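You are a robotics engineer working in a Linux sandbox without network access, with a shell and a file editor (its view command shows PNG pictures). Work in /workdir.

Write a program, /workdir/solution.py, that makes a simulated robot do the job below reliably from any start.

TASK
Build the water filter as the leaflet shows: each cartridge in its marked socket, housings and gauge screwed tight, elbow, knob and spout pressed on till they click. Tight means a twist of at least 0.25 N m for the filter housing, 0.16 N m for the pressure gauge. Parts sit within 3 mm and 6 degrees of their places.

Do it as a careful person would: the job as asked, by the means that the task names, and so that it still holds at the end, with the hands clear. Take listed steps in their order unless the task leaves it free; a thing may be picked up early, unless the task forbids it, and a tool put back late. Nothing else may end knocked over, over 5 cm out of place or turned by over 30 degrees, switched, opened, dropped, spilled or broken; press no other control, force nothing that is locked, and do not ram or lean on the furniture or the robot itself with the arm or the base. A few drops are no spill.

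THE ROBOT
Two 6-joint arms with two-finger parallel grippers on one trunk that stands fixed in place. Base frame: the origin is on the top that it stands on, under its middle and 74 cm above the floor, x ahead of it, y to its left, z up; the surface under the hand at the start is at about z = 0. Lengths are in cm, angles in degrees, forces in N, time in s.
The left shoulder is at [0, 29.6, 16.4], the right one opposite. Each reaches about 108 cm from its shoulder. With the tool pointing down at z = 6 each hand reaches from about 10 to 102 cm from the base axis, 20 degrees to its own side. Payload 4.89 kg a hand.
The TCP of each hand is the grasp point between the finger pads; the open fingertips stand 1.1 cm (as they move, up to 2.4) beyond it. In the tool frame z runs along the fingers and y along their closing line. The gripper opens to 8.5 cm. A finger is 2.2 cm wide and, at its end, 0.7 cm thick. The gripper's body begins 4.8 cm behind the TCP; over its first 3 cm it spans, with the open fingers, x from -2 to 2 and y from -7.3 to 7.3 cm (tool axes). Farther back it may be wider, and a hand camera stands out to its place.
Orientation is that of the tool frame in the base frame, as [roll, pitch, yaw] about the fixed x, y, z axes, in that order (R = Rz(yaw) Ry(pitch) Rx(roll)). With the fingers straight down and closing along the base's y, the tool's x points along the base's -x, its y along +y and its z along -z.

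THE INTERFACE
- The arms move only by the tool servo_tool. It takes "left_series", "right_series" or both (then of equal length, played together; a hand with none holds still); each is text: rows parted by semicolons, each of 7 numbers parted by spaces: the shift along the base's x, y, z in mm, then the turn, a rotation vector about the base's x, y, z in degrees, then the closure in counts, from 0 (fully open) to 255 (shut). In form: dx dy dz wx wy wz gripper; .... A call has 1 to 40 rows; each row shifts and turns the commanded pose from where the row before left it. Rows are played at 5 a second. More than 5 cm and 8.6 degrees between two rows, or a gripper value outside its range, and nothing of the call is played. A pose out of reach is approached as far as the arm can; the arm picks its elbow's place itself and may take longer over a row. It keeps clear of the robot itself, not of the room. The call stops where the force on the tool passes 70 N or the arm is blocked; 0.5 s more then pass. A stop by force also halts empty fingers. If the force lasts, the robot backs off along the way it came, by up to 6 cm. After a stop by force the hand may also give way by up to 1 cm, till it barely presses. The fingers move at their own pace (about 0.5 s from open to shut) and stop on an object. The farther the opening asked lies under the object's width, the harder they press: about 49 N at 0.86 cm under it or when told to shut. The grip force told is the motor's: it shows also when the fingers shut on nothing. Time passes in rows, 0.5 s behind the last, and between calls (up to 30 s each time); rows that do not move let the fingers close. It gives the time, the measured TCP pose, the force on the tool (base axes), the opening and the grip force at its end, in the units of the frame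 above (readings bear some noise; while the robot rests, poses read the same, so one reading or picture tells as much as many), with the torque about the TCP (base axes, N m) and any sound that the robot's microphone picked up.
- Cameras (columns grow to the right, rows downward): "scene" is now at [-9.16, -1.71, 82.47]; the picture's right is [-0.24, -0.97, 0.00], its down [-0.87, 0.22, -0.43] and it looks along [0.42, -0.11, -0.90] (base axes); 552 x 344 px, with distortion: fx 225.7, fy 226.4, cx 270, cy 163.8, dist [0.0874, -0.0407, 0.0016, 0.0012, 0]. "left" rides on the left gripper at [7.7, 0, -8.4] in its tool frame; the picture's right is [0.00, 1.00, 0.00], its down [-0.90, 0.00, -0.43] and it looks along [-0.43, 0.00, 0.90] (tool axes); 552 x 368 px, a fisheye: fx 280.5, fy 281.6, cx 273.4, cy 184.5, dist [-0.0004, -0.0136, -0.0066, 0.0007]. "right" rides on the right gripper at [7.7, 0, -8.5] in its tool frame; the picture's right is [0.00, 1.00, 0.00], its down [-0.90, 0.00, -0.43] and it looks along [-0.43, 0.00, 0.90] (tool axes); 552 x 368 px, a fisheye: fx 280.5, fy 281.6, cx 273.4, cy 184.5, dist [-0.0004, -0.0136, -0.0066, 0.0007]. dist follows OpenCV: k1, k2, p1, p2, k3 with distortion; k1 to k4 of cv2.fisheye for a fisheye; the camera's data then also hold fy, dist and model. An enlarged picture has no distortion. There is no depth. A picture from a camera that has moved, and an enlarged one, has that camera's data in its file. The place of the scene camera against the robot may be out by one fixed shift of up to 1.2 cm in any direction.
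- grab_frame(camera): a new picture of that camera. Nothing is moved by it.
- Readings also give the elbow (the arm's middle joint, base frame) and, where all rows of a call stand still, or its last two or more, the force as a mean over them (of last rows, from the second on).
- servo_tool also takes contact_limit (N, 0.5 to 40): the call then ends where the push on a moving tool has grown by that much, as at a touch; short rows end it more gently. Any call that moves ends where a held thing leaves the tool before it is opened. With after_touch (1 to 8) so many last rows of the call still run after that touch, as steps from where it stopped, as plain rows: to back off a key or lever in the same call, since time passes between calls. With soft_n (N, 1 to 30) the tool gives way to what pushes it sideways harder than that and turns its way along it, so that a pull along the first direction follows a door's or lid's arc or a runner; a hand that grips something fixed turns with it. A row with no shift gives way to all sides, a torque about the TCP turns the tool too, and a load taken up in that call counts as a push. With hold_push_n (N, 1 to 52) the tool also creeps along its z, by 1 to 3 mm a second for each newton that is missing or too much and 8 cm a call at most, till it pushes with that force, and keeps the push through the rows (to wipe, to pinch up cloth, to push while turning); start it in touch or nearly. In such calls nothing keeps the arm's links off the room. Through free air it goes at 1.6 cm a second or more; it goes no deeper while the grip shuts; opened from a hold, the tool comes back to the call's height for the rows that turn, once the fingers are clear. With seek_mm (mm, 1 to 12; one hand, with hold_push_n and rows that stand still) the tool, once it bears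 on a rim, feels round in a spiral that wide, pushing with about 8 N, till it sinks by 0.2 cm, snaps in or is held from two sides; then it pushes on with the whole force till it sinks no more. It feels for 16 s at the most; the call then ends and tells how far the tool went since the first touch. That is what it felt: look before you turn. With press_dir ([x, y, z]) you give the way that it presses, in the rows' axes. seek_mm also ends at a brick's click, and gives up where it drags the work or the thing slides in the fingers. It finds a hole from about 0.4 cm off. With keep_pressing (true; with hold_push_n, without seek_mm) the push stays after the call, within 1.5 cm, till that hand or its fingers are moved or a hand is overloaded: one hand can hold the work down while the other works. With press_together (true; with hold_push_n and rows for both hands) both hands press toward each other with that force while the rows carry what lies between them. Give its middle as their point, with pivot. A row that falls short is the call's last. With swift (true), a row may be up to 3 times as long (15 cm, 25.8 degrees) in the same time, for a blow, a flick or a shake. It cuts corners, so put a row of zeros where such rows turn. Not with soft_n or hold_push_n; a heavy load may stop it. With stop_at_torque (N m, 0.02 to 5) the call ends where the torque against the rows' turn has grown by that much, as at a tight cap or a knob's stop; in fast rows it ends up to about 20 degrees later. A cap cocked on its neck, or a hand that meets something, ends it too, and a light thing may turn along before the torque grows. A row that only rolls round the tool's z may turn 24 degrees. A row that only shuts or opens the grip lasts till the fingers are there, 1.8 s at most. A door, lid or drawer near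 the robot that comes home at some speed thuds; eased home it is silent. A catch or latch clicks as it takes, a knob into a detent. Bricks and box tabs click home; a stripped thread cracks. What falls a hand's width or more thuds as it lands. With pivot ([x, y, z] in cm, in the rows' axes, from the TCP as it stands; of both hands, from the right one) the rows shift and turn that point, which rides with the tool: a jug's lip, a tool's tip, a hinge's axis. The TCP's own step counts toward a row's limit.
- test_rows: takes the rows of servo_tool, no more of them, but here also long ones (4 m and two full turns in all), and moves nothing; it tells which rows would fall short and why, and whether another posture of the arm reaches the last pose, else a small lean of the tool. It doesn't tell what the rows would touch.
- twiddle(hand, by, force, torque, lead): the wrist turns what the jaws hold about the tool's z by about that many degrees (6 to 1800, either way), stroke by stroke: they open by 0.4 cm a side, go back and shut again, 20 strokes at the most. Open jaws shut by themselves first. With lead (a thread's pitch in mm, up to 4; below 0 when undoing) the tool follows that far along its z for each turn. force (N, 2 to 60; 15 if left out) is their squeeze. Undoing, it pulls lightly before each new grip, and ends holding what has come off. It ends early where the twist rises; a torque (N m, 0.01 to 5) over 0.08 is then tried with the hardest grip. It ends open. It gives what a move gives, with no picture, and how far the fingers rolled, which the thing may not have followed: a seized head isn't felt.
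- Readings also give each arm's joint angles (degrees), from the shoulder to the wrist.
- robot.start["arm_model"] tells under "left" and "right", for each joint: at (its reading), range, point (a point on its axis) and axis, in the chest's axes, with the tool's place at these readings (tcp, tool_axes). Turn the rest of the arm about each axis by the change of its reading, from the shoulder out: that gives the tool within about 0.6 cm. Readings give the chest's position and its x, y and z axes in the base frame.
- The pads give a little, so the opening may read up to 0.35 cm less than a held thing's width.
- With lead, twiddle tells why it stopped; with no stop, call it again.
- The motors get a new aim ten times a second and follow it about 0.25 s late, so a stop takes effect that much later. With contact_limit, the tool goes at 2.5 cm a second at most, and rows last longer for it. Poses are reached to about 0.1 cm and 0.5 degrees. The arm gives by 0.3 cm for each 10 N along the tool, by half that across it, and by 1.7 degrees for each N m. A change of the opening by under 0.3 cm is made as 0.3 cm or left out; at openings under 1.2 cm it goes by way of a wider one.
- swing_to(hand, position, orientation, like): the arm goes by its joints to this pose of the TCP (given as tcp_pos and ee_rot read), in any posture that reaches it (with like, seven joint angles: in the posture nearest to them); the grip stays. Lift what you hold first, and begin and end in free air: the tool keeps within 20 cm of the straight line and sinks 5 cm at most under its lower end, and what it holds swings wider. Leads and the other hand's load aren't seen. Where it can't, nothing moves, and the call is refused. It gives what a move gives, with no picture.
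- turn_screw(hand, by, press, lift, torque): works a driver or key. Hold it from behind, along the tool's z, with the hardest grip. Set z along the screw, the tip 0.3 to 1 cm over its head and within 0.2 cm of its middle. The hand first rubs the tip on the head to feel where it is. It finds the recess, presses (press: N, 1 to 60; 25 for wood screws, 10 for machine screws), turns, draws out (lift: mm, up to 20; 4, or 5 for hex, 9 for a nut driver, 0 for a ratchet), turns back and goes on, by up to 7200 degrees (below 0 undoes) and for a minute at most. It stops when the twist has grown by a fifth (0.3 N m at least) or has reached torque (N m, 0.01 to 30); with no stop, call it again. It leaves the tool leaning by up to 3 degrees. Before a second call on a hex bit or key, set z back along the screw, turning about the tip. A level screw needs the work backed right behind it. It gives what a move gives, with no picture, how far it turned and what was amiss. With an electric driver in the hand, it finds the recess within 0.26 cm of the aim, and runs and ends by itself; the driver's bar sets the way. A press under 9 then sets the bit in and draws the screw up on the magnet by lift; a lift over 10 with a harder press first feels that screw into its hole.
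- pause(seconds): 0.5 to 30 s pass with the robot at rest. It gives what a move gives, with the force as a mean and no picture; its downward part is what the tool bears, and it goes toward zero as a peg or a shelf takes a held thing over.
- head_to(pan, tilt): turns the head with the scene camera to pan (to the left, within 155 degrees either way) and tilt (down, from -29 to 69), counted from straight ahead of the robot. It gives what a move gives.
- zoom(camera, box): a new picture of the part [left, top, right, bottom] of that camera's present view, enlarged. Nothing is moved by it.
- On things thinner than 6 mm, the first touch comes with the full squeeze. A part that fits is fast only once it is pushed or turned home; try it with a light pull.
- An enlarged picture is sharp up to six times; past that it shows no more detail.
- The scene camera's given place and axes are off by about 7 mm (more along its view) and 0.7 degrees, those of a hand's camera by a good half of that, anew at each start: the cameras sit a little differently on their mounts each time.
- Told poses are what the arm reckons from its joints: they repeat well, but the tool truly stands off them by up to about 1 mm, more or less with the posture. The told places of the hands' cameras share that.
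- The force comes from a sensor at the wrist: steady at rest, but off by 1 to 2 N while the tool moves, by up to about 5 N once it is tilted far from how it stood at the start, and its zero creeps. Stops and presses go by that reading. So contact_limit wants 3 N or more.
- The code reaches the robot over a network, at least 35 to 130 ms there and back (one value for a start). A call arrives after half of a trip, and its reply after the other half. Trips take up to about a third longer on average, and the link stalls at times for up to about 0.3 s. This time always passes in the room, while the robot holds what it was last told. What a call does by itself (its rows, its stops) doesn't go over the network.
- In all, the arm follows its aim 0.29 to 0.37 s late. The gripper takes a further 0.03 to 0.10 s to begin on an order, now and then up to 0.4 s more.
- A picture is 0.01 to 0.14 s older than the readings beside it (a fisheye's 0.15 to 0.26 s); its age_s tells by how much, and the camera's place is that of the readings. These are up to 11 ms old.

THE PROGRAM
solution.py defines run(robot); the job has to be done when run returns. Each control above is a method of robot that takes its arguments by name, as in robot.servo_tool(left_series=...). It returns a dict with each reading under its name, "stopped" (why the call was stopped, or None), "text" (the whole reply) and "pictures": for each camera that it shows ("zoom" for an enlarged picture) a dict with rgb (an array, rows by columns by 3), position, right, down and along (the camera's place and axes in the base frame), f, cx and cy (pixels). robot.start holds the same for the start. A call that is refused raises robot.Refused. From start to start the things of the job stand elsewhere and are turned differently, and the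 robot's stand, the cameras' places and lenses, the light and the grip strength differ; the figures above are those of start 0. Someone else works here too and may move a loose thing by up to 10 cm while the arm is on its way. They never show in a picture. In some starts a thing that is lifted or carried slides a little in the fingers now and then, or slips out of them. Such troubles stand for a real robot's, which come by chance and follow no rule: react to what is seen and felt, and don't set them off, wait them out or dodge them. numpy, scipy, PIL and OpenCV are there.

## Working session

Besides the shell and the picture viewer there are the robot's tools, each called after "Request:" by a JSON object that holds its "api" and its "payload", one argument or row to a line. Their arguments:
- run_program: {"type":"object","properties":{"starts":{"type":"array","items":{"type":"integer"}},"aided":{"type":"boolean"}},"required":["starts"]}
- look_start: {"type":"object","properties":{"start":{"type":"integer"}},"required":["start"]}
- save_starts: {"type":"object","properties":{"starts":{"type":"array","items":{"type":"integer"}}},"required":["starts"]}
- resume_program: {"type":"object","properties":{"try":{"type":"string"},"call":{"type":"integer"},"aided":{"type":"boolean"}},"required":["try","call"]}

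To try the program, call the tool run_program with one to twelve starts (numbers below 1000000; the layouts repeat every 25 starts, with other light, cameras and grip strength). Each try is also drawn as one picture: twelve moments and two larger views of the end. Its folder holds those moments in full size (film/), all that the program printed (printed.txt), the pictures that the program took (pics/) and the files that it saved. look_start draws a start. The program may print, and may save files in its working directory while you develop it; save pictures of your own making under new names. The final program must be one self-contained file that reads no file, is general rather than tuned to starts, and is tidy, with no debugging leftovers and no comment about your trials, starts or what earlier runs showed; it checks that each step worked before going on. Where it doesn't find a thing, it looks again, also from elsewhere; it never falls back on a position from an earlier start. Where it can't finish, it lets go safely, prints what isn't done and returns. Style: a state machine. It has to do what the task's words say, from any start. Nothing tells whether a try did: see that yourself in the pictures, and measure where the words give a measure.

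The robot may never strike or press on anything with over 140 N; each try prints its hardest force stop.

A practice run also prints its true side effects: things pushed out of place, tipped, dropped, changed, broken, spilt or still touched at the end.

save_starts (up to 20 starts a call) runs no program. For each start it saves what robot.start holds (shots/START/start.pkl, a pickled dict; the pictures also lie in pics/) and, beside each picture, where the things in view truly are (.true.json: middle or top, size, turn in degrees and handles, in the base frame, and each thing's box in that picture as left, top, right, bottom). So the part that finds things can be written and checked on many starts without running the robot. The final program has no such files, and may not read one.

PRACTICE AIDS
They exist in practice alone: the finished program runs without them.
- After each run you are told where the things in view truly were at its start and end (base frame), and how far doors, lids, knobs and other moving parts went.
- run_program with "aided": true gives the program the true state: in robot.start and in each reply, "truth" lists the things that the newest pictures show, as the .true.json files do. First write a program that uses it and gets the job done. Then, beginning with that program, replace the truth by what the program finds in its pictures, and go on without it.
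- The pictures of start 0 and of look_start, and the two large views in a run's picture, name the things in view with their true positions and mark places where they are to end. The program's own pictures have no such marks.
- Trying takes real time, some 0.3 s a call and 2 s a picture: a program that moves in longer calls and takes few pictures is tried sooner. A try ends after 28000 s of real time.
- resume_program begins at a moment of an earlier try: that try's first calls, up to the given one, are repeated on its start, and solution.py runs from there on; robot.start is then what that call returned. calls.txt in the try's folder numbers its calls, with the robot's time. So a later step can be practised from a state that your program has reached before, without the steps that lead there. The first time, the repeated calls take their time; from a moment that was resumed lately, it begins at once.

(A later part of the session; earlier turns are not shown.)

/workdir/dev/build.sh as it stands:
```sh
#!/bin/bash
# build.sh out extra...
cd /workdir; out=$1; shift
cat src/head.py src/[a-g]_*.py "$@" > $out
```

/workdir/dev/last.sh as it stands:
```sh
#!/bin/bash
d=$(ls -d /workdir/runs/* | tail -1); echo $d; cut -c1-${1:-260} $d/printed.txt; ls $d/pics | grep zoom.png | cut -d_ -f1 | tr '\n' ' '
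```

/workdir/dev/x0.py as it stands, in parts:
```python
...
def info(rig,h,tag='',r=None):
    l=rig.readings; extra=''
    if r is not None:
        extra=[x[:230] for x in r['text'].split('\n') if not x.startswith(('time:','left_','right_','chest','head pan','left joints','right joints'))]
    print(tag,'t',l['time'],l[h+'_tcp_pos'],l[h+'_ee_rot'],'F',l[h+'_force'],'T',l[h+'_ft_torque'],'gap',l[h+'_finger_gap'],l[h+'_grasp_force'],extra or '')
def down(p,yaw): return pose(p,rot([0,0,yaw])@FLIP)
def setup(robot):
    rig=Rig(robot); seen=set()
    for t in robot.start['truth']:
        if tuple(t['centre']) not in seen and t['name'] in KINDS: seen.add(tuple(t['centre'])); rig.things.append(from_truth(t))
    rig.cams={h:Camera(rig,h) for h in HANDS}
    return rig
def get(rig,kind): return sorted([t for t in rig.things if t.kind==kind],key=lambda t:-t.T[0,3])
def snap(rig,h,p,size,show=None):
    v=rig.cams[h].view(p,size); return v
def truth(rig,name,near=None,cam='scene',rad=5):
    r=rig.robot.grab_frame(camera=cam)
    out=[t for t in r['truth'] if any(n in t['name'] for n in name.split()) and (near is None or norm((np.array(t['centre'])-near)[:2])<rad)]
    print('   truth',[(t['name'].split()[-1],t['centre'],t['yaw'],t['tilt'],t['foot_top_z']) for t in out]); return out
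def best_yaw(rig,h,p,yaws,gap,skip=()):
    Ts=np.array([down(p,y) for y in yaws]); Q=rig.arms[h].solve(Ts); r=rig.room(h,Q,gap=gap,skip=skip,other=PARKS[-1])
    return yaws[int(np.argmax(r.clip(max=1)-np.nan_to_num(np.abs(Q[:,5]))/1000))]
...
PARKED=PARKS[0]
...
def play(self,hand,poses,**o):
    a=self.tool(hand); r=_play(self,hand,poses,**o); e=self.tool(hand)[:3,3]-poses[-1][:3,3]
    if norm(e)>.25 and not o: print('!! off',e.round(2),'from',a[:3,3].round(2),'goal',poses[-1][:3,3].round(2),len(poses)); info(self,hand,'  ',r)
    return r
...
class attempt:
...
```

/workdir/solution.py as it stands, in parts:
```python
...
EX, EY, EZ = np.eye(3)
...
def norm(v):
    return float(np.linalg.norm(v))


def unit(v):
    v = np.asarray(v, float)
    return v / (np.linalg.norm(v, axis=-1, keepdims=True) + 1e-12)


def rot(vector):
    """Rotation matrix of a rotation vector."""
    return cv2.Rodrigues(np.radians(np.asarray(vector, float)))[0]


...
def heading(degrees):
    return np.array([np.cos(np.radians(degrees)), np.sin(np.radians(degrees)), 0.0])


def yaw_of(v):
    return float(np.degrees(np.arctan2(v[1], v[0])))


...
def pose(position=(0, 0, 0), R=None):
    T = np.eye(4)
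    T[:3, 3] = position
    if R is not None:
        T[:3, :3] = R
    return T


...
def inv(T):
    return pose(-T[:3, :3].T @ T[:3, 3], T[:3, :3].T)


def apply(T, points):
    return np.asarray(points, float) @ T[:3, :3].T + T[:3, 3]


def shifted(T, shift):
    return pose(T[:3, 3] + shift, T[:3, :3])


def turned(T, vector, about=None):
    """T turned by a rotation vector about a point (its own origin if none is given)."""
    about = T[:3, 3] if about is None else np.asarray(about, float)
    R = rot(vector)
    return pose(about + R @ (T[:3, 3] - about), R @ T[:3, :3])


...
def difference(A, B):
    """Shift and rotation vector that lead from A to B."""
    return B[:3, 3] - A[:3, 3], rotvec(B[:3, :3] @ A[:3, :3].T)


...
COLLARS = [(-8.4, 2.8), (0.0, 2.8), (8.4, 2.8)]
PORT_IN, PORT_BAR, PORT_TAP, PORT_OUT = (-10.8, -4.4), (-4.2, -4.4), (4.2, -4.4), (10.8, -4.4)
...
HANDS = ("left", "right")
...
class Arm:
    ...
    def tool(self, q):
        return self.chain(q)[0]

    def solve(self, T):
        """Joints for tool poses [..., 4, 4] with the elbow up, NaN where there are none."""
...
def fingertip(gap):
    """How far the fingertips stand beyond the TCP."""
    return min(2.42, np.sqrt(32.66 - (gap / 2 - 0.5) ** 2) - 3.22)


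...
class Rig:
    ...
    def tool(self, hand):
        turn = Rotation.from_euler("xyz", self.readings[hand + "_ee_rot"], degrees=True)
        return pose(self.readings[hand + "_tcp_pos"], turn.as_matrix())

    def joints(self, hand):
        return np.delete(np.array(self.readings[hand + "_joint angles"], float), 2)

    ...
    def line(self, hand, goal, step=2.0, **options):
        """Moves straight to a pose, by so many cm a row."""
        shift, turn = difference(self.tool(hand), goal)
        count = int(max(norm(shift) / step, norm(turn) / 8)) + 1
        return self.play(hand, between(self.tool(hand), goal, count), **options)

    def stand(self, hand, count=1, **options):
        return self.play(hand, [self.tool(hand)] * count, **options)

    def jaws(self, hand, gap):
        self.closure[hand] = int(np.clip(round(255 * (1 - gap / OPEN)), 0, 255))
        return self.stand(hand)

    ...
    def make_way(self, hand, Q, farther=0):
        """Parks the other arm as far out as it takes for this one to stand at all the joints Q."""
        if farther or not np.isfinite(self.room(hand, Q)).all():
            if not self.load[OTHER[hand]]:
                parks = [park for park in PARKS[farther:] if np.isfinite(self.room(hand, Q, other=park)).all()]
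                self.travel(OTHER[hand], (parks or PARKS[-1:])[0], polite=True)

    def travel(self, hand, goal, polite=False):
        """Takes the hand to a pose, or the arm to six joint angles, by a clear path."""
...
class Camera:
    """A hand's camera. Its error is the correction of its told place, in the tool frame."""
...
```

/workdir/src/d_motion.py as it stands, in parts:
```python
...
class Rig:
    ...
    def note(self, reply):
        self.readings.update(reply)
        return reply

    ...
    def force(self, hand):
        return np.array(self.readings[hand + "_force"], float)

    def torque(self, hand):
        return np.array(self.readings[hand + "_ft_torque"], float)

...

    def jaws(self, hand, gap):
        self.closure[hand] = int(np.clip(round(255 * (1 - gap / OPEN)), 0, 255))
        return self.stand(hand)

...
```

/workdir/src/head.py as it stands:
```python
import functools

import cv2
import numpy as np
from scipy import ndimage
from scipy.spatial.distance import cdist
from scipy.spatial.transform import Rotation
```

View /tmp/m.png

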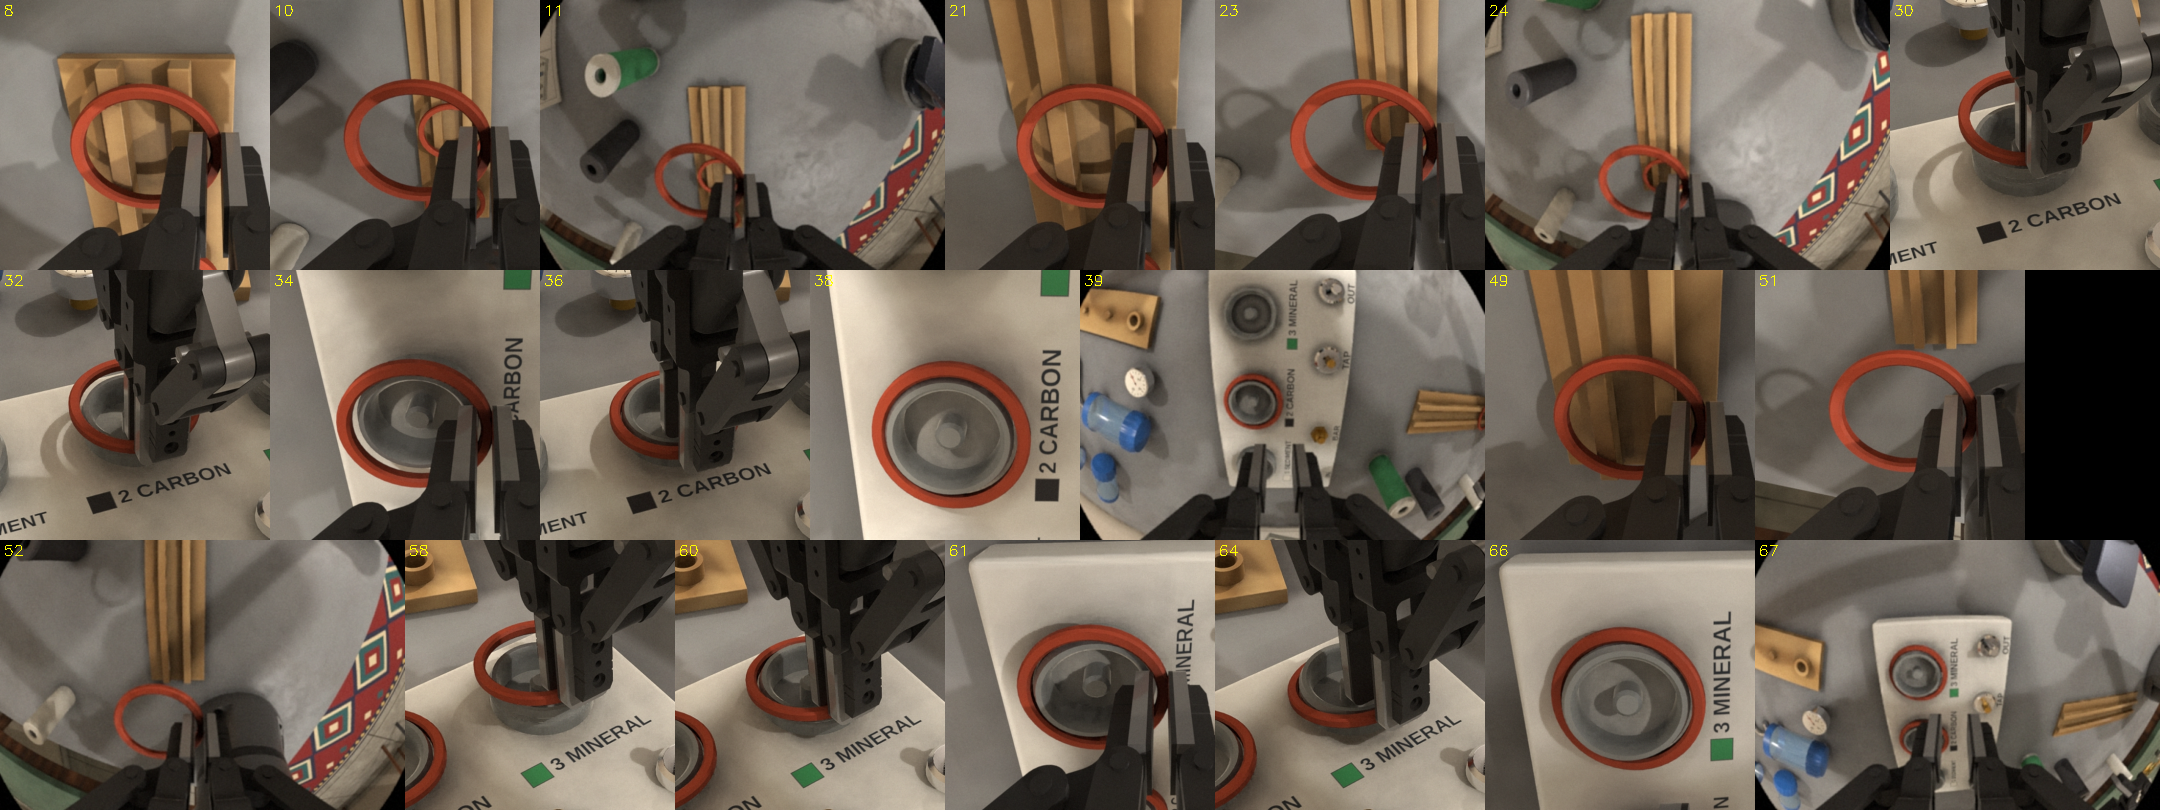

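```bash
cd /workdir
cat > dev/x1.py <<'E'
def run(robot):
    rig=setup(robot); L,R='left','right'; base=get(rig,'base')[0]; by=yaw_of(base.T[:3,0])
    rig.travel(L,PARKED); h=R
    G=get(rig,'gasket'); ry=yaw_of(G[0].T[:3,0])
    for k,(g,depth,tilt,ask) in enumerate(zip(G,(.7,.6,.7),(0,0,10),(.45,.3,.55))):
      with attempt():
        p=g.T[:3,3].copy(); y=best_yaw(rig,h,p+[0,0,3],[ry,ry+180],3); s=heading(y+90)*2.6
        z=.5-depth+2.42
        rig.make_way(h,rig.arms[h].solve(down(p+s+[0,0,z],y))); rig.travel(h,down(p+s+[0,0,14],y)); rig.jaws(h,1.6); rig.line(h,down(p+s+[0,0,z],y),step=1)
        r=rig.jaws(h,ask); info(rig,h,'pinch',r)
        rig.load[h]=(g,inv(rig.tool(h))@g.T)
        rig.line(h,down(p+s+[0,0,15],y)); t=truth(rig,'gasket',p,h)
        off=rot([0,0,-y])@(np.array(t[0]['centre'])-rig.tool(h)[:3,3]); off[2]=0
        c=apply(base.T,[*COLLARS[k],0]); y=best_yaw(rig,h,c+[0,0,15],[by+90,by-90,by,by+180],1); s=-rot([0,0,y])@off
        at=lambda zz: turned(down(c+s+[0,0,z+zz],y),np.cross(EZ,-unit(s))*tilt,about=c+s+[0,0,zz])
        rig.travel(h,at(12)); rig.line(h,at(5.3))
        r=rig.line(h,at(4.0),step=.1,contact_limit=3); info(rig,h,'down')
        r=rig.jaws(h,1.6); rig.load[h]=None
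        rig.line(h,at(8)); truth(rig,'gasket',c,h); rig.jaws(h,5.05)
        for yy in (y,y+90*(1 if rig.joints(h)[5]>0 else -1)):
            rig.line(h,down(c+[0,0,7.4],yy)); r=rig.line(h,down(c+[0,0,5.0],yy),step=.2,contact_limit=12); info(rig,h,'push',r if 'click' in r['text'] else None)
            rig.line(h,down(c+[0,0,8],yy)); truth(rig,'gasket',c,h)
        snap(rig,h,c+[0,0,4],10); rig.line(h,down(c+[0,0,14],yy))
    def carry(kind,t,width,tipz,xy,yaws,top):
        p=t.T[:3,3].copy(); z=tipz+fingertip(width); y=best_yaw(rig,h,p+[0,0,z],list(range(0,360,30)),width+1.6)
        rig.make_way(h,rig.arms[h].solve(down(p+[0,0,z],y))); rig.travel(h,down(p+[0,0,max(z+6,14)],y)); rig.jaws(h,width+1.6); rig.line(h,down(p+[0,0,z],y),step=1)
        r=rig.jaws(h,max(0,width-1)); info(rig,h,kind+' grip',r); rig.load[h]=(t,inv(rig.tool(h))@t.T)
        rig.line(h,down(p+[0,0,z+15],y)); rig.stand(h,3); info(rig,h,'lifted'); snap(rig,h,t.centre,12)
        c=apply(base.T,[*xy,0]); y=best_yaw(rig,h,c+[0,0,z+3],[by+a for a in yaws],width,skip=[base])
        at=lambda zz,a=0: down(c+[0,0,z+zz],y+a)
        rig.travel(h,at(15)); rig.line(h,at(top+.5)); r=rig.line(h,at(2),step=.2,contact_limit=4); info(rig,h,'touch, foot %.2f'%(rig.tool(h)[2,3]-z))
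        return at,z,c
    def push(z,fs):
        for f in fs:
            r=rig.stand(h,6,hold_push_n=f); info(rig,h,'push %d foot %.2f'%(f,rig.tool(h)[2,3]-z),r)
    def leave(kind,c,w):
        rig.jaws(h,w+1.2); rig.load[h]=None; rig.line(h,shifted(rig.tool(h),[0,0,5])); snap(rig,h,c+[0,0,5],14); truth(rig,kind+' base',c,h,15); rig.line(h,shifted(rig.tool(h),[0,0,9]))
    with attempt():
        at,z,c=carry('sediment',get(rig,'sediment')[0],3.6,7.5,COLLARS[0],(0,90,180,270),4.5); push(z,(8,20,40)); leave('sediment',c,3.6)
    with attempt():
        t=[t for t in get(rig,'housing') if t.T[2,2]>.9][0]
        at,z,c=carry('housing',t,5.74,8.3,COLLARS[0],(0,90,180,270),5.5); push(z,(8,))
        for k in range(7):
            T=rig.tool(h); r=rig.play(h,[turned(T,[0,0,-10*(i+1)]) for i in range(9)],hold_push_n=10,stop_at_torque=.3); info(rig,h,'turn foot %.2f'%(rig.tool(h)[2,3]-z),r)
            if r['stopped']: break
            rig.jaws(h,6.7); rig.line(h,pose(rig.tool(h)[:3,3],T[:3,:3])); rig.jaws(h,4.7)
        leave('housing',c,5.74)
    with attempt():
        at,z,c=carry('strainer',get(rig,'strainer')[0],1.2,1.6,PORT_IN,(90,270),4.5); push(z,(8,20)); leave('strainer',c,1.2)
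    with attempt():
        at,z,c=carry('gauge',get(rig,'gauge')[0],3.8,1.3,PORT_BAR,(90,270),4.7); push(z,(8,))
        for k in range(12):
            T=rig.tool(h); r=rig.play(h,[turned(T,[0,0,-10*(i+1)]) for i in range(4)],hold_push_n=10,stop_at_torque=.2); info(rig,h,'turn foot %.2f'%(rig.tool(h)[2,3]-z),r)
            if r['stopped']: break
            rig.jaws(h,4.7); rig.line(h,pose(rig.tool(h)[:3,3],T[:3,:3])); rig.jaws(h,2.8)
        leave('gauge',c,3.8)
    with attempt():
        at,z,c=carry('knob',get(rig,'knob')[0],2.8,1.2,PORT_TAP,(90,270),5); push(z,(8,20,35,50)); leave('knob',c,2.8)
E
dev/build.sh solution.py dev/x0.py dev/x1.py
```

```text
(no output)
```

Request:
{"api": "run_program", "payload": {
  "starts": [0],
  "aided": true
}}

```text
start 0: the program ran to its end; ended at 314 s after 186 calls; force stops 0; side effects: none; picture: runs/018_start0/film.png
truly, at the start (base frame, cm): filter base middle [41.3, -20.4, 2.7], turned 81.0 degrees; rubber gasket middle [28.7, 26.6, 1.8], turned -91.0 degrees; sediment cartridge middle [26.2, -17.9, 5.0], turned -105.0 degrees; rubber gasket middle [28.5, 18.1, 1.8], turned -91.0 degrees; carbon cartridge middle [47.5, 1.4, 5.0], turned 156.0 degrees; rubber gasket middle [28.4, 9.6, 1.8], turned -91.0 degrees; mineral cartridge middle [13.1, 11.3, 5.0], turned -91.0 degrees; mesh strainer middle [30.1, -8.5, 1.3], turned -175.0 degrees; filter housing middle [41.2, -69.4, 2.9], turned -111.0 degrees; filter housing middle [36.5, -46.1, 2.9], turned 141.0 degrees; filter housing middle [37.4, -58.4, 5.4], turned -84.0 degrees; inlet elbow middle [24.9, -30.1, 0.9], turned -172.0 degrees; pressure gauge middle [45.5, -39.4, 1.5], turned 65.0 degrees; tap knob middle [50.9, -57.6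, 1.4], turned 79.0 degrees; swan-neck spout middle [50.4, -48.7, 0.7], turned -18.0 degrees; water filter leaflet middle [67.7, -19.6, 13.3], turned -89.0 degrees
truly, at the end (base frame, cm): filter base middle [41.1, -20.4, 2.7], turned 81.0 degrees; rubber gasket middle [37.1, -28.3, 3.3], turned 171.0 degrees; sediment cartridge middle [37.1, -28.3, 8.0], turned -144.0 degrees; rubber gasket middle [38.5, -20.0, 3.3], turned 170.0 degrees; carbon cartridge middle [47.5, 1.4, 5.0], turned 156.0 degrees; rubber gasket middle [39.7, -11.6, 3.3], turned 170.0 degrees; mineral cartridge middle [13.1, 11.3, 5.0], turned -91.0 degrees; mesh strainer middle [43.7, -31.8, 4.3], turned 144.0 degrees; filter housing middle [41.2, -69.4, 2.9], turned -111.0 degrees; filter housing middle [36.5, -46.1, 2.9], turned 141.0 degrees; filter housing middle [37.0, -28.3, 9.2], turned 61.0 degrees; inlet elbow middle [24.9, -30.1, 0.9], turned -172.0 degrees; pressure gauge middle [44.8, -25.3, 5.5], turned 111.0 degrees; tap knob middle [46.1, -17.0, 5.2], turned 96.0 degrees; swan-neck spout middle [50.4, -48.7, 0.7], turned -18.0 degrees; water filter leaflet middle [67.7, -19.6, 13.3], turned -89.0 degrees
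.9, -0.5, 171.0] F [-3.3, 0.3, 7.0] T [0.02, 0.2, 0.0] gap 1.2 45.1 
push 20 foot 3.05 t 247.9 [43.92, -31.8, 7.07] [179.9, -0.5, 171.0] F [-8.8, 1.1, 18.4] T [0.01, 0.2, 0.0] gap 1.2 44.3 
!! off [ 0.06  0.   -0.65] from [ 43.91 -31.8    7.06] goal [ 43.91 -31.8   12.06] 3
   t 250.7 [43.97, -31.8, 11.41] [179.9, -0.3, 171.0] F [0.1, 0.4, 0.3] T [-0.07, 0.01, -0.02] gap 2.44 0.1 
   truth [('base', [41.1, -20.4, 2.7], 81.0, 0, [0.0, 5.3]), ('strainer', [43.7, -31.8, 4.3], 144.0, 0, [3.0, 5.6])]
gauge grip t 260.6 [45.56, -39.4, 3.62] [179.7, -0.2, 89.9] F [0.1, 0.2, 0.6] T [-0.04, -0.02, 0.0] gap 3.8 39.7 
lifted t 264.2 [45.42, -39.36, 18.65] [-179.8, 0.2, 89.9] F [0.7, -0.5, -0.9] T [0.07, 0.09, -0.02] gap 3.8 39.7 
touch, foot 4.39 t 270.8 [44.9, -25.24, 8.01] [179.9, -0.1, 171.1] F [-0.5, 0.1, 0.3] T [-0.01, 0.02, -0.01] gap 3.8 39.5 
push 8 foot 4.05 t 272.7 [44.9, -25.24, 7.67] [179.9, -0.2, 171.1] F [-5.6, 0.4, 6.7] T [0.03, 0.11, -0.01] gap 3.8 39.8 
turn foot 4.03 t 274.3 [44.88, -25.31, 7.65] [-179.6, -0.8, 135.6] F [-0.7, -0.5, 0.9] T [0.12, 0.21, -0.03] gap 3.8 40.1 ['stopped in row 4 (right hand): the torque grew by the amount asked; the commanded pose is now the measured one']
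   truth [('base', [41.1, -20.4, 2.7], 81.0, 0, [0.0, 5.3]), ('gauge', [44.8, -25.3, 5.5], 111.0, 0, [4.0, 7.0])]
knob grip t 289.2 [50.93, -57.56, 3.61] [180.0, 0.2, 149.6] F [-0.1, -0.3, 0.5] T [0.03, -0.01, 0.0] gap 2.79 48.4 
lifted t 292.8 [50.94, -57.63, 18.63] [-179.9, -0.1, 150.1] F [0.4, 0.0, -0.2] T [0.0, 0.05, -0.02] gap 2.79 49.1 
touch, foot 4.82 t 301.2 [46.27, -16.99, 8.44] [179.9, 0.1, 171.2] F [0.1, 0.3, 0.8] T [-0.04, 0.06, 0.0] gap 2.79 47.9 
push 8 foot 4.82 t 303.1 [46.27, -16.99, 8.44] [179.9, 0.1, 171.2] F [-1.5, -0.5, 8.6] T [-0.04, 0.22, 0.0] gap 2.79 48.2 
push 20 foot 4.72 t 305.0 [46.32, -16.95, 8.34] [180.0, 0.0, 170.7] F [-2.2, -0.8, 16.2] T [-0.12, 0.19, 0.01] gap 2.75 48.0 
push 35 foot 3.69 t 306.9 [46.19, -16.98, 7.31] [180.0, 0.2, 170.8] F [-11.3, -3.1, 30.9] T [-0.09, 0.12, 0.04] gap 2.75 47.1 ['heard: snap']
push 50 foot 2.85 t 308.8 [46.39, -17.0, 6.47] [179.9, 0.4, 170.9] F [-7.5, -5.3, 41.1] T [-0.02, 0.21, 0.08] gap 2.75 46.5 
!! off [-0.1   0.01 -1.44] from [ 46.38 -17.01   6.45] goal [ 46.38 -17.01  11.45] 3
   t 311.9 [46.28, -17.0, 10.01] [-179.9, 0.1, 170.9] F [-0.4, 0.0, -0.3] T [0.0, -0.05, -0.02] gap 3.97 0.1 
   truth [('base', [41.1, -20.4, 2.7], 81.0, 0, [0.0, 5.3]), ('knob', [46.1, -17.0, 5.2], 96.0, 0, [3.8, 6.6])]
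```

```bash
cd /workdir; dev/last.sh 330
```

```text
/workdir/runs/018_start0
pinch t 21.7 [26.16, 26.66, 3.9] [-179.7, 0.2, -91.0] F [0.1, -0.1, 5.0] T [-0.14, -0.07, -0.01] gap 0.67 11.5 
   truth [('gasket', [28.6, 26.5, 14.1], -91.0, 0, [13.9, 14.4])]
down t 31.8 [37.7, -25.76, 6.81] [179.9, 0.0, 171.1] F [-0.1, 0.1, 1.2] T [-0.02, -0.02, 0.01] gap 0.67 11.4 
   truth [('gasket', [37.3, -28.3, 4.1], 171.0, 3, [3.7, 4.6])]
push t 38.8 [37.28, -28.22, 6.19] [-179.9, 0.0, 170.9] F [0.0, 0.6, 0.6] T [-0.09, 0.01, 0.01] gap 5.04 0.1 
   truth [('gasket', [37.3, -28.3, 3.8], 171.0, 5, [3.3, 4.3])]
push t 46.1 [37.35, -28.28, 5.57] [180.0, 0.1, -99.1] F [-1.1, 0.7, 2.5] T [-0.09, -0.03, 0.0] gap 5.04 0.0 
   truth [('gasket', [37.3, -28.3, 3.3], 171.0, 0, [3.0, 3.5])]
pinch t 57.3 [26.0, 18.12, 3.92] [-179.6, 0.0, -91.0] F [0.5, 0.0, 3.4] T [0.01, -0.05, 0.0] gap 0.67 17.6 
   truth [('gasket', [28.5, 18.0, 14.2], -92.0, 0, [13.9, 14.5]), ('rest', [27.9, 18.2, 0.8], -89.0, 0, [0.0, 1.5])]
down t 67.5 [39.04, -17.32, 6.83] [-179.8, 0.1, 171.1] F [0.5, -0.1, 1.3] T [0.02, 0.04, 0.0] gap 0.67 16.9 
   truth [('gasket', [38.7, -19.9, 4.2], 170.0, 3, [3.8, 4.6])]
push t 75.6 [38.68, -19.86, 5.57] [-180.0, 0.0, 171.2] F [1.1, 0.2, 1.8] T [-0.02, 0.09, 0.0] gap 5.0 0.2 
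   truth [('gasket', [38.7, -19.9, 3.3], 170.0, 0, [3.0, 3.5])]
push t 83.0 [38.54, -19.94, 5.58] [-179.8, -0.1, -99.2] F [-0.4, 0.1, 1.7] T [-0.02, 0.03, 0.01] gap 5.0 0.0 
   truth [('gasket', [38.7, -19.9, 3.3], 170.0, 0, [3.0, 3.5])]
pinch t 93.8 [25.9, 9.66, 3.88] [-179.4, 0.1, -90.7] F [1.5, 0.9, 8.0] T [-0.12, -0.16, 0.02] gap 0.67 40.7 
!! off [-0.06  0.   -0.25] from [25.9   9.66  3.88] goal [25.8   9.65 16.5 ] 7
   t 95.9 [25.74, 9.65, 16.25] [179.6, 0.0, -90.7] F [0.3, 0.2, -0.6] T [-0.03, 0.04, -0.02] gap 0.67 41.1 
   truth [('gasket', [28.3, 9.6, 14.1], -91.0, 0, [13.8, 14.3])]
down t 103.4 [40.15, -9.51, 6.9] [169.9, -0.1, 170.9] F [0.0, 0.2, 0.5] T [-0.02, 0.02, 0.01] gap 0.67 40.5 
   truth [('gasket', [39.9, -11.5, 3.8], 171.0, 11, [2.9, 4.7])]
push t 111.2 [39.95, -11.59, 5.64] [-180.0, 0.2, 170.9] F [-0.5, 0.0, 2.9] T [-0.07, 0.03, 0.01] gap 4.81 3.8 
   truth [('gasket', [39.8, -11.6, 3.3], 171.0, 0, [3.0, 3.5])]
push t 118.5 [39.83, -11.63, 5.57] [180.0, 0.2, -99.3] F [-1.0, 0.2, 2.6] T [-0.05, -0.01, 0.01] gap 5.0 1.3 
   truth [('gasket', [39.8, -11.6, 3.3], 171.0, 0, [3.0, 3.5])]
sediment grip t 127.7 [26.24, -17.89, 9.93] [179.7, 0.2, -150.2] F [0.7, 0.2, 0.9] T [-0.05, 0.05, -0.01] gap 3.53 41.3 
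lifted t 131.2 [26.12, -17.94, 24.78] [-179.9, 0.0, -150.2] F [0.4, -0.4, -0.6] T [0.05, 0.05, -0.03] gap 3.53 41.0 
touch, foot 3.98 t 137.3 [37.2, -28.3, 13.83] [179.8, 0.0, 170.9] F [0.6, 0.8, 0.6] T [-0.14, 0.01, 0.06] gap 3.53 40.8 
push 8 foot 3.98 t 139.2 [37.22, -28.3, 13.83] [179.8, -0.1, 170.9] F [-1.9, 0.1, 8.9] T [-0.05, 0.09, -0.02] gap 3.53 41.4 
push 20 foot 3.55 t 141.0 [37.31, -28.28, 13.4] [179.8, 0.0, 170.9] F [-1.7, -0.9, 15.8] T [0.05, 0.26, 0.01] gap 3.53 40.9 
push 40 foot 3.10 t 142.9 [37.3, -28.26, 12.95] [179.8, 0.2, 170.9] F [-8.0, -1.2, 41.1] T [-0.07, 0.31, -0.02] gap 3.53 40.7 
!! off [-0.07  0.   -1.45] from [ 37.3  -28.27  12.95] goal [ 37.3  -28.27  17.95] 3
   t 145.7 [37.23, -28.27, 16.5] [179.8, 0.2, 170.9] F [-0.1, 0.4, -0.3] T [-0.06, -0.02, -0.02] gap 4.81 0.1 
   truth [('base', [41.2, -20.4, 2.7], 81.0, 0, [0.0, 5.3]), ('cartridge', [37.3, -28.3, 8.0], -144.0, 0, [3.0, 13.0])]
housing grip t 154.0 [37.4, -58.43, 10.28] [-179.9, 0.2, 119.7] F [0.1, 0.0, 1.4] T [-0.01, 0.03, 0.0] gap 5.71 45.2 
lifted t 157.8 [37.36, -58.41, 25.3] [180.0, 0.3, 120.2] F [-0.4, 0.1, -0.8] T [-0.02, -0.06, -0.02] gap 5.71 45.0 
touch, foot 4.27 t 164.8 [37.2, -28.3, 14.55] [179.9, -0.2, 171.3] F [0.0, -0.2, 2.0] T [-0.01, 0.0, 0.01] gap 5.71 44.8 
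push 8 foot 4.27 t 166.7 [37.2, -28.3, 14.55] [179.9, -0.2, 171.3] F [-1.3, -0.5, 6.6] T [0.01, 0.06, -0.01] gap 5.71 44.1 
turn foot 4.20 t 169.2 [37.11, -28.36, 14.48] [180.0, -0.2, 81.2] F [-3.1, -4.4, 9.2] T [0.04, 0.1, 0.05] gap 5.71 44.8 
!! off [ 0.11  0.1  -0.31] from [ 37.1  -28.37  14.48] goal [ 37.1  -28.37  14.48] 12
   t 173.8 [37.21, -28.27, 14.17] [179.8, -0.2, 171.7] F [0.3, -0.6, 0.2] T [0.07, 0.05, 0.0] gap 6.72 0.1 
turn foot 3.85 t 177.3 [37.1, -28.37, 14.13] [179.9, -0.1, 81.6] F [-3.8, -4.7, 8.2] T [0.03, 0.1, 0.05] gap 5.71 44.6 
!! off [ 0.05  0.13 -0.36] from [ 37.09 -28.38  14.13] goal [ 37.09 -28.38  14.13] 12
   t 181.9 [37.14, -28.25, 13.77] [179.9, -0.1, 171.4] F [0.5, -0.7, 0.1] T [0.1, 0.06, 0.0] gap 6.72 0.0 
turn foot 3.44 t 185.4 [37.11, -28.3, 13.72] [180.0, -0.2, 81.9] F [-6.9, -0.3, 11.7] T [-0.06, 0.08, 0.04] gap 5.71 44.2 
!! off [ 0.11  0.   -0.34] from [ 37.1  -28.31  13.7 ] goal [ 37.1  -28.31  13.7 ] 12
   t 189.8 [37.21, -28.31, 13.36] [179.8, -0.1, 171.3] F [0.0, 0.2, -0.1] T [-0.02, 0.0, 0.01] gap 6.72 0.0 
turn foot 3.03 t 193.3 [37.08, -28.37, 13.31] [179.8, 0.0, 81.3] F [-4.3, -4.2, 9.8] T [0.08, 0.02, 0.04] gap 5.71 43.8 
!! off [ 0.12  0.09 -0.35] from [ 37.07 -28.38  13.31] goal [ 37.07 -28.38  13.31] 12
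   t 197.9 [37.19, -28.29, 12.96] [179.7, 0.0, 171.0] F [-0.1, -0.2, 0.2] T [0.01, -0.03, 0.0] gap 6.72 0.0 
turn foot 2.63 t 201.4 [37.1, -28.36, 12.91] [179.9, 0.0, 81.3] F [-9.3, -3.6, 11.9] T [0.06, -0.19, 0.04] gap 5.71 44.4 
!! off [ 0.14  0.11 -0.26] from [ 37.09 -28.36  12.91] goal [ 37.09 -28.36  12.91] 12
   t 206.4 [37.23, -28.25, 12.65] [179.6, -0.4, 170.8] F [-0.6, -0.3, 0.2] T [0.03, -0.08, -0.01] gap 6.72 0.1 
turn foot 2.33 t 210.1 [37.06, -28.39, 12.61] [179.8, -0.2, 80.9] F [-6.1, -4.5, 7.8] T [0.05, 0.2, 0.05] gap 5.71 43.2 
!! off [ 0.11  0.08 -0.25] from [ 37.06 -28.39  12.6 ] goal [ 37.06 -28.39  12.6 ] 12
   t 214.6 [37.17, -28.31, 12.35] [179.8, -0.4, 170.9] F [0.3, -0.4, 0.2] T [0.04, 0.03, 0.0] gap 6.72 0.1 
turn foot 2.02 t 218.2 [37.05, -28.36, 12.3] [179.9, -0.2, 81.1] F [-6.3, -3.1, 7.6] T [-0.08, 0.23, 0.04] gap 5.71 43.4 
!! off [ 0.13  0.09 -0.36] from [ 37.04 -28.36  12.29] goal [ 37.04 -28.36  12.29] 12
   t 222.7 [37.17, -28.27, 11.93] [179.8, -0.5, 170.7] F [0.1, 0.6, 0.5] T [-0.1, 0.0, 0.0] gap 6.72 0.0 
   truth [('base', [41.1, -20.4, 2.7], 81.0, 0, [0.0, 5.3]), ('housing', [37.0, -28.3, 9.2], 59.0, 0, [3.8, 14.5])]
strainer grip t 234.8 [30.1, -8.47, 4.02] [179.8, 0.1, -150.1] F [0.3, 0.1, 0.8] T [-0.02, 0.03, 0.01] gap 1.2 44.6 
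lifted t 238.4 [30.03, -8.52, 19.12] [-179.8, -0.1, -149.6] F [0.4, 0.1, 0.0] T [-0.01, 0.06, -0.01] gap 1.2 44.7 
touch, foot 4.30 t 244.2 [44.01, -31.81, 8.32] [179.9, -0.3, 171.0] F [0.3, 0.0, 0.4] T [0.01, 0.07, 0.01] gap 1.2 45.2 
push 8 foot 4.18 t 246.1 [43.94, -31.76, 8.2] [179.9, -0.5, 171.0] F [-3.3, 0.3, 7.0] T [0.02, 0.2, 0.0] gap 1.2 45.1 
push 20 foot 3.05 t 247.9 [43.92, -31.8, 7.07] [179.9, -0.5, 171.0] F [-8.8, 1.1, 18.4] T [0.01, 0.2, 0.0] gap 1.2 44.3 
!! off [ 0.06  0.   -0.65] from [ 43.91 -31.8    7.06] goal [ 43.91 -31.8   12.06] 3
   t 250.7 [43.97, -31.8, 11.41] [179.9, -0.3, 171.0] F [0.1, 0.4, 0.3] T [-0.07, 0.01, -0.02] gap 2.44 0.1 
   truth [('base', [41.1, -20.4, 2.7], 81.0, 0, [0.0, 5.3]), ('strainer', [43.7, -31.8, 4.3], 144.0, 0, [3.0, 5.6])]
gauge grip t 260.6 [45.56, -39.4, 3.62] [179.7, -0.2, 89.9] F [0.1, 0.2, 0.6] T [-0.04, -0.02, 0.0] gap 3.8 39.7 
lifted t 264.2 [45.42, -39.36, 18.65] [-179.8, 0.2, 89.9] F [0.7, -0.5, -0.9] T [0.07, 0.09, -0.02] gap 3.8 39.7 
touch, foot 4.39 t 270.8 [44.9, -25.24, 8.01] [179.9, -0.1, 171.1] F [-0.5, 0.1, 0.3] T [-0.01, 0.02, -0.01] gap 3.8 39.5 
push 8 foot 4.05 t 272.7 [44.9, -25.24, 7.67] [179.9, -0.2, 171.1] F [-5.6, 0.4, 6.7] T [0.03, 0.11, -0.01] gap 3.8 39.8 
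turn foot 4.03 t 274.3 [44.88, -25.31, 7.65] [-179.6, -0.8, 135.6] F [-0.7, -0.5, 0.9] T [0.12, 0.21, -0.03] gap 3.8 40.1 ['stopped in row 4 (right hand): the torque grew by the amount asked; the commanded pose is now the measured one']
   truth [('base', [41.1, -20.4, 2.7], 81.0, 0, [0.0, 5.3]), ('gauge', [44.8, -25.3, 5.5], 111.0, 0, [4.0, 7.0])]
knob grip t 289.2 [50.93, -57.56, 3.61] [180.0, 0.2, 149.6] F [-0.1, -0.3, 0.5] T [0.03, -0.01, 0.0] gap 2.79 48.4 
lifted t 292.8 [50.94, -57.63, 18.63] [-179.9, -0.1, 150.1] F [0.4, 0.0, -0.2] T [0.0, 0.05, -0.02] gap 2.79 49.1 
touch, foot 4.82 t 301.2 [46.27, -16.99, 8.44] [179.9, 0.1, 171.2] F [0.1, 0.3, 0.8] T [-0.04, 0.06, 0.0] gap 2.79 47.9 
push 8 foot 4.82 t 303.1 [46.27, -16.99, 8.44] [179.9, 0.1, 171.2] F [-1.5, -0.5, 8.6] T [-0.04, 0.22, 0.0] gap 2.79 48.2 
push 20 foot 4.72 t 305.0 [46.32, -16.95, 8.34] [180.0, 0.0, 170.7] F [-2.2, -0.8, 16.2] T [-0.12, 0.19, 0.01] gap 2.75 48.0 
push 35 foot 3.69 t 306.9 [46.19, -16.98, 7.31] [180.0, 0.2, 170.8] F [-11.3, -3.1, 30.9] T [-0.09, 0.12, 0.04] gap 2.75 47.1 ['heard: snap']
push 50 foot 2.85 t 308.8 [46.39, -17.0, 6.47] [179.9, 0.4, 170.9] F [-7.5, -5.3, 41.1] T [-0.02, 0.21, 0.08] gap 2.75 46.5 
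!! off [-0.1   0.01 -1.44] from [ 46.38 -17.01   6.45] goal [ 46.38 -17.01  11.45] 3
   t 311.9 [46.28, -17.0, 10.01] [-179.9, 0.1, 170.9] F [-0.4, 0.0, -0.3] T [0.0, -0.05, -0.02] gap 3.97 0.1 
   truth [('base', [41.1, -20.4, 2.7], 81.0, 0, [0.0, 5.3]), ('knob', [46.1, -17.0, 5.2], 96.0, 0, [3.8, 6.6])]
031 060 089 098 109 119 161 171 179 189 198 208 219 
```

```bash
cd /workdir
ls runs/018_start0 runs/018_start0/film; grep -n '' runs/018_start0/calls.txt | awk '$2>265 && $2<280' | head -20
```

```text
runs/018_start0:
calls.txt
film
film.png
pics
printed.txt
solution.py

runs/018_start0/film:
00_0s.png
01_22s.png
02_46s.png
03_63s.png
04_83s.png
05_100s.png
06_125s.png
07_150s.png
08_179s.png
09_215s.png
10_267s.png
11_314s.png
158:158 267.4 s servo_tool
159:159 269.0 s servo_tool
160:160 270.8 s servo_tool
161:161 272.7 s servo_tool
162:162 274.3 s servo_tool
163:163 275.8 s servo_tool
164:164 277.1 s servo_tool
165:165 277.1 s zoom
166:166 277.2 s grab_frame
167:167 278.9 s servo_tool
```

View /workdir/runs/018_start0/film.png

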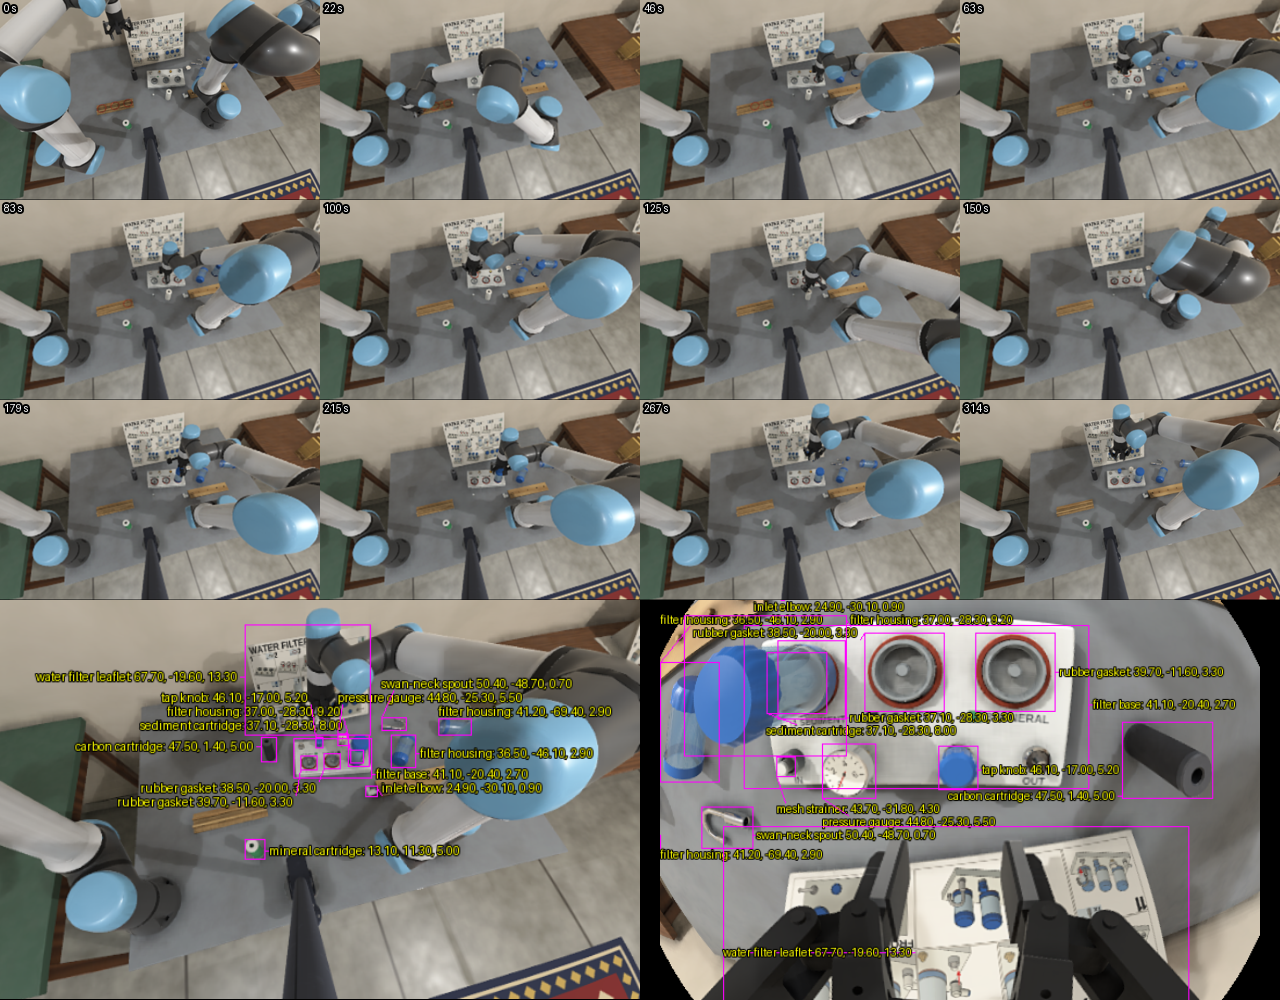

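```bash
cd /workdir; python3 - <<'E'
s=open('src/d_motion.py').read()
s=s.replace('''    def jaws(self, hand, gap):''','''    def settle(self, hand, goal):
        """Works off what is left of the way to a pose in free air."""
        for _ in range(3):
            shift, turn = difference(self.tool(hand), goal)
            if norm(shift) < 0.04 and norm(turn) < 0.3:
                break
            self.line(hand, goal)

    def ease(self, hand, unloaded=0.0, keep=0.0):
        """Takes the strain out of the arm, but for a push of so many N, so that it doesn't spring when it lets go."""
        for _ in range(3):
            T, strain = self.tool(hand), self.force(hand) - unloaded - keep * EZ
            if norm(strain) < 2.0:
                break
            give = 0.015 * (strain + T[:3, 2] * (strain @ T[:3, 2]))
            self.play(hand, [turned(shifted(T, give), self.torque(hand) * 1.2)])

    def jaws(self, hand, gap):''')
open('src/d_motion.py','w').write(s)
s=open('dev/x0.py').read()
s=s.replace("for t in robot.start['truth']:","for t in robot.start['truth']:").replace("    rig.cams={h:Camera(rig,h) for h in HANDS}","    if 'left' in robot.start.get('pictures',{}) and 'right' in robot.start['pictures']: rig.cams={h:Camera(rig,h) for h in HANDS}")
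s=s.replace("def setup(robot):\n","""def resumed(robot,start):
    s=pickle.load(open(f'/workdir/shots/{start}/start.pkl','rb')); now=dict(robot.start); r=robot.pause(seconds=.5)
    s.update({k:v for k,v in r.items() if k!='pictures'}); s['pictures']={}; s['truth']=[]
    for c in ('scene','left','right'):
        r=robot.grab_frame(camera=c); s['pictures'].update(r['pictures']); s['truth']+=r['truth']
    robot.start=s
def setup(robot):
""")
open('dev/x0.py','w').write(s)
E
cat > dev/x2.py <<'E'
def run(robot):
    print(list(robot.start)); resumed(robot,0)
    rig=setup(robot); h='right'; base=get(rig,'base')[0]; by=yaw_of(base.T[:3,0])
    rig.closure[h]=136
    def screw(kind,c,w,z,y0,span,n,limit,push):
        rig.travel(h,down(c+[0,0,z+8],y0)); rig.jaws(h,w+1); rig.line(h,down(c+[0,0,z],y0)); rig.settle(h,down(c+[0,0,z],y0))
        for k in range(n):
            rig.jaws(h,w-1); T=rig.tool(h); info(rig,h,'gripped')
            for i in range(span//20):
                T1=rig.tool(h); r=rig.play(h,[turned(T1,[0,0,-5*(j+1)]) for j in range(4)],hold_push_n=push,stop_at_torque=limit)
                if r['stopped'] or i==span//20-1 or n<9: info(rig,h,'  turn',r)
                if r['stopped']: break
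            rig.ease(h); info(rig,h,'  eased'); rig.jaws(h,w+1); truth(rig,kind+' base',c,h,15)
            if r['stopped'] and k>0: break
            rig.line(h,down(c+[0,0,z],y0))
        rig.line(h,down(c+[0,0,z+8],y0))
    with attempt(): screw('gauge',get(rig,'gauge')[0].T[:3,3]*[1,1,0],3.8,7.6,by+90+20,40,5,.25,6)
    with attempt():
        c=[t for t in get(rig,'housing') if t.T[2,2]>.9][0].T[:3,3]*[1,1,0]; z=14.1; y0=by+90
        rig.travel(h,down(c+[0,0,z+8],y0)); rig.jaws(h,6.7); rig.line(h,down(c+[0,0,z],y0))
        for k in range(2):
            r=rig.note(robot.twiddle(hand=h,by=720,force=30,torque=.35,lead=3)); info(rig,h,'twiddle',r); truth(rig,'housing base',c,h,15)
        rig.closure[h]=50
        screw('housing',c,5.74,13.7,y0,40,2,.45,15)
E
dev/build.sh solution.py dev/x0.py dev/x2.py
```

```text
(no output)
```

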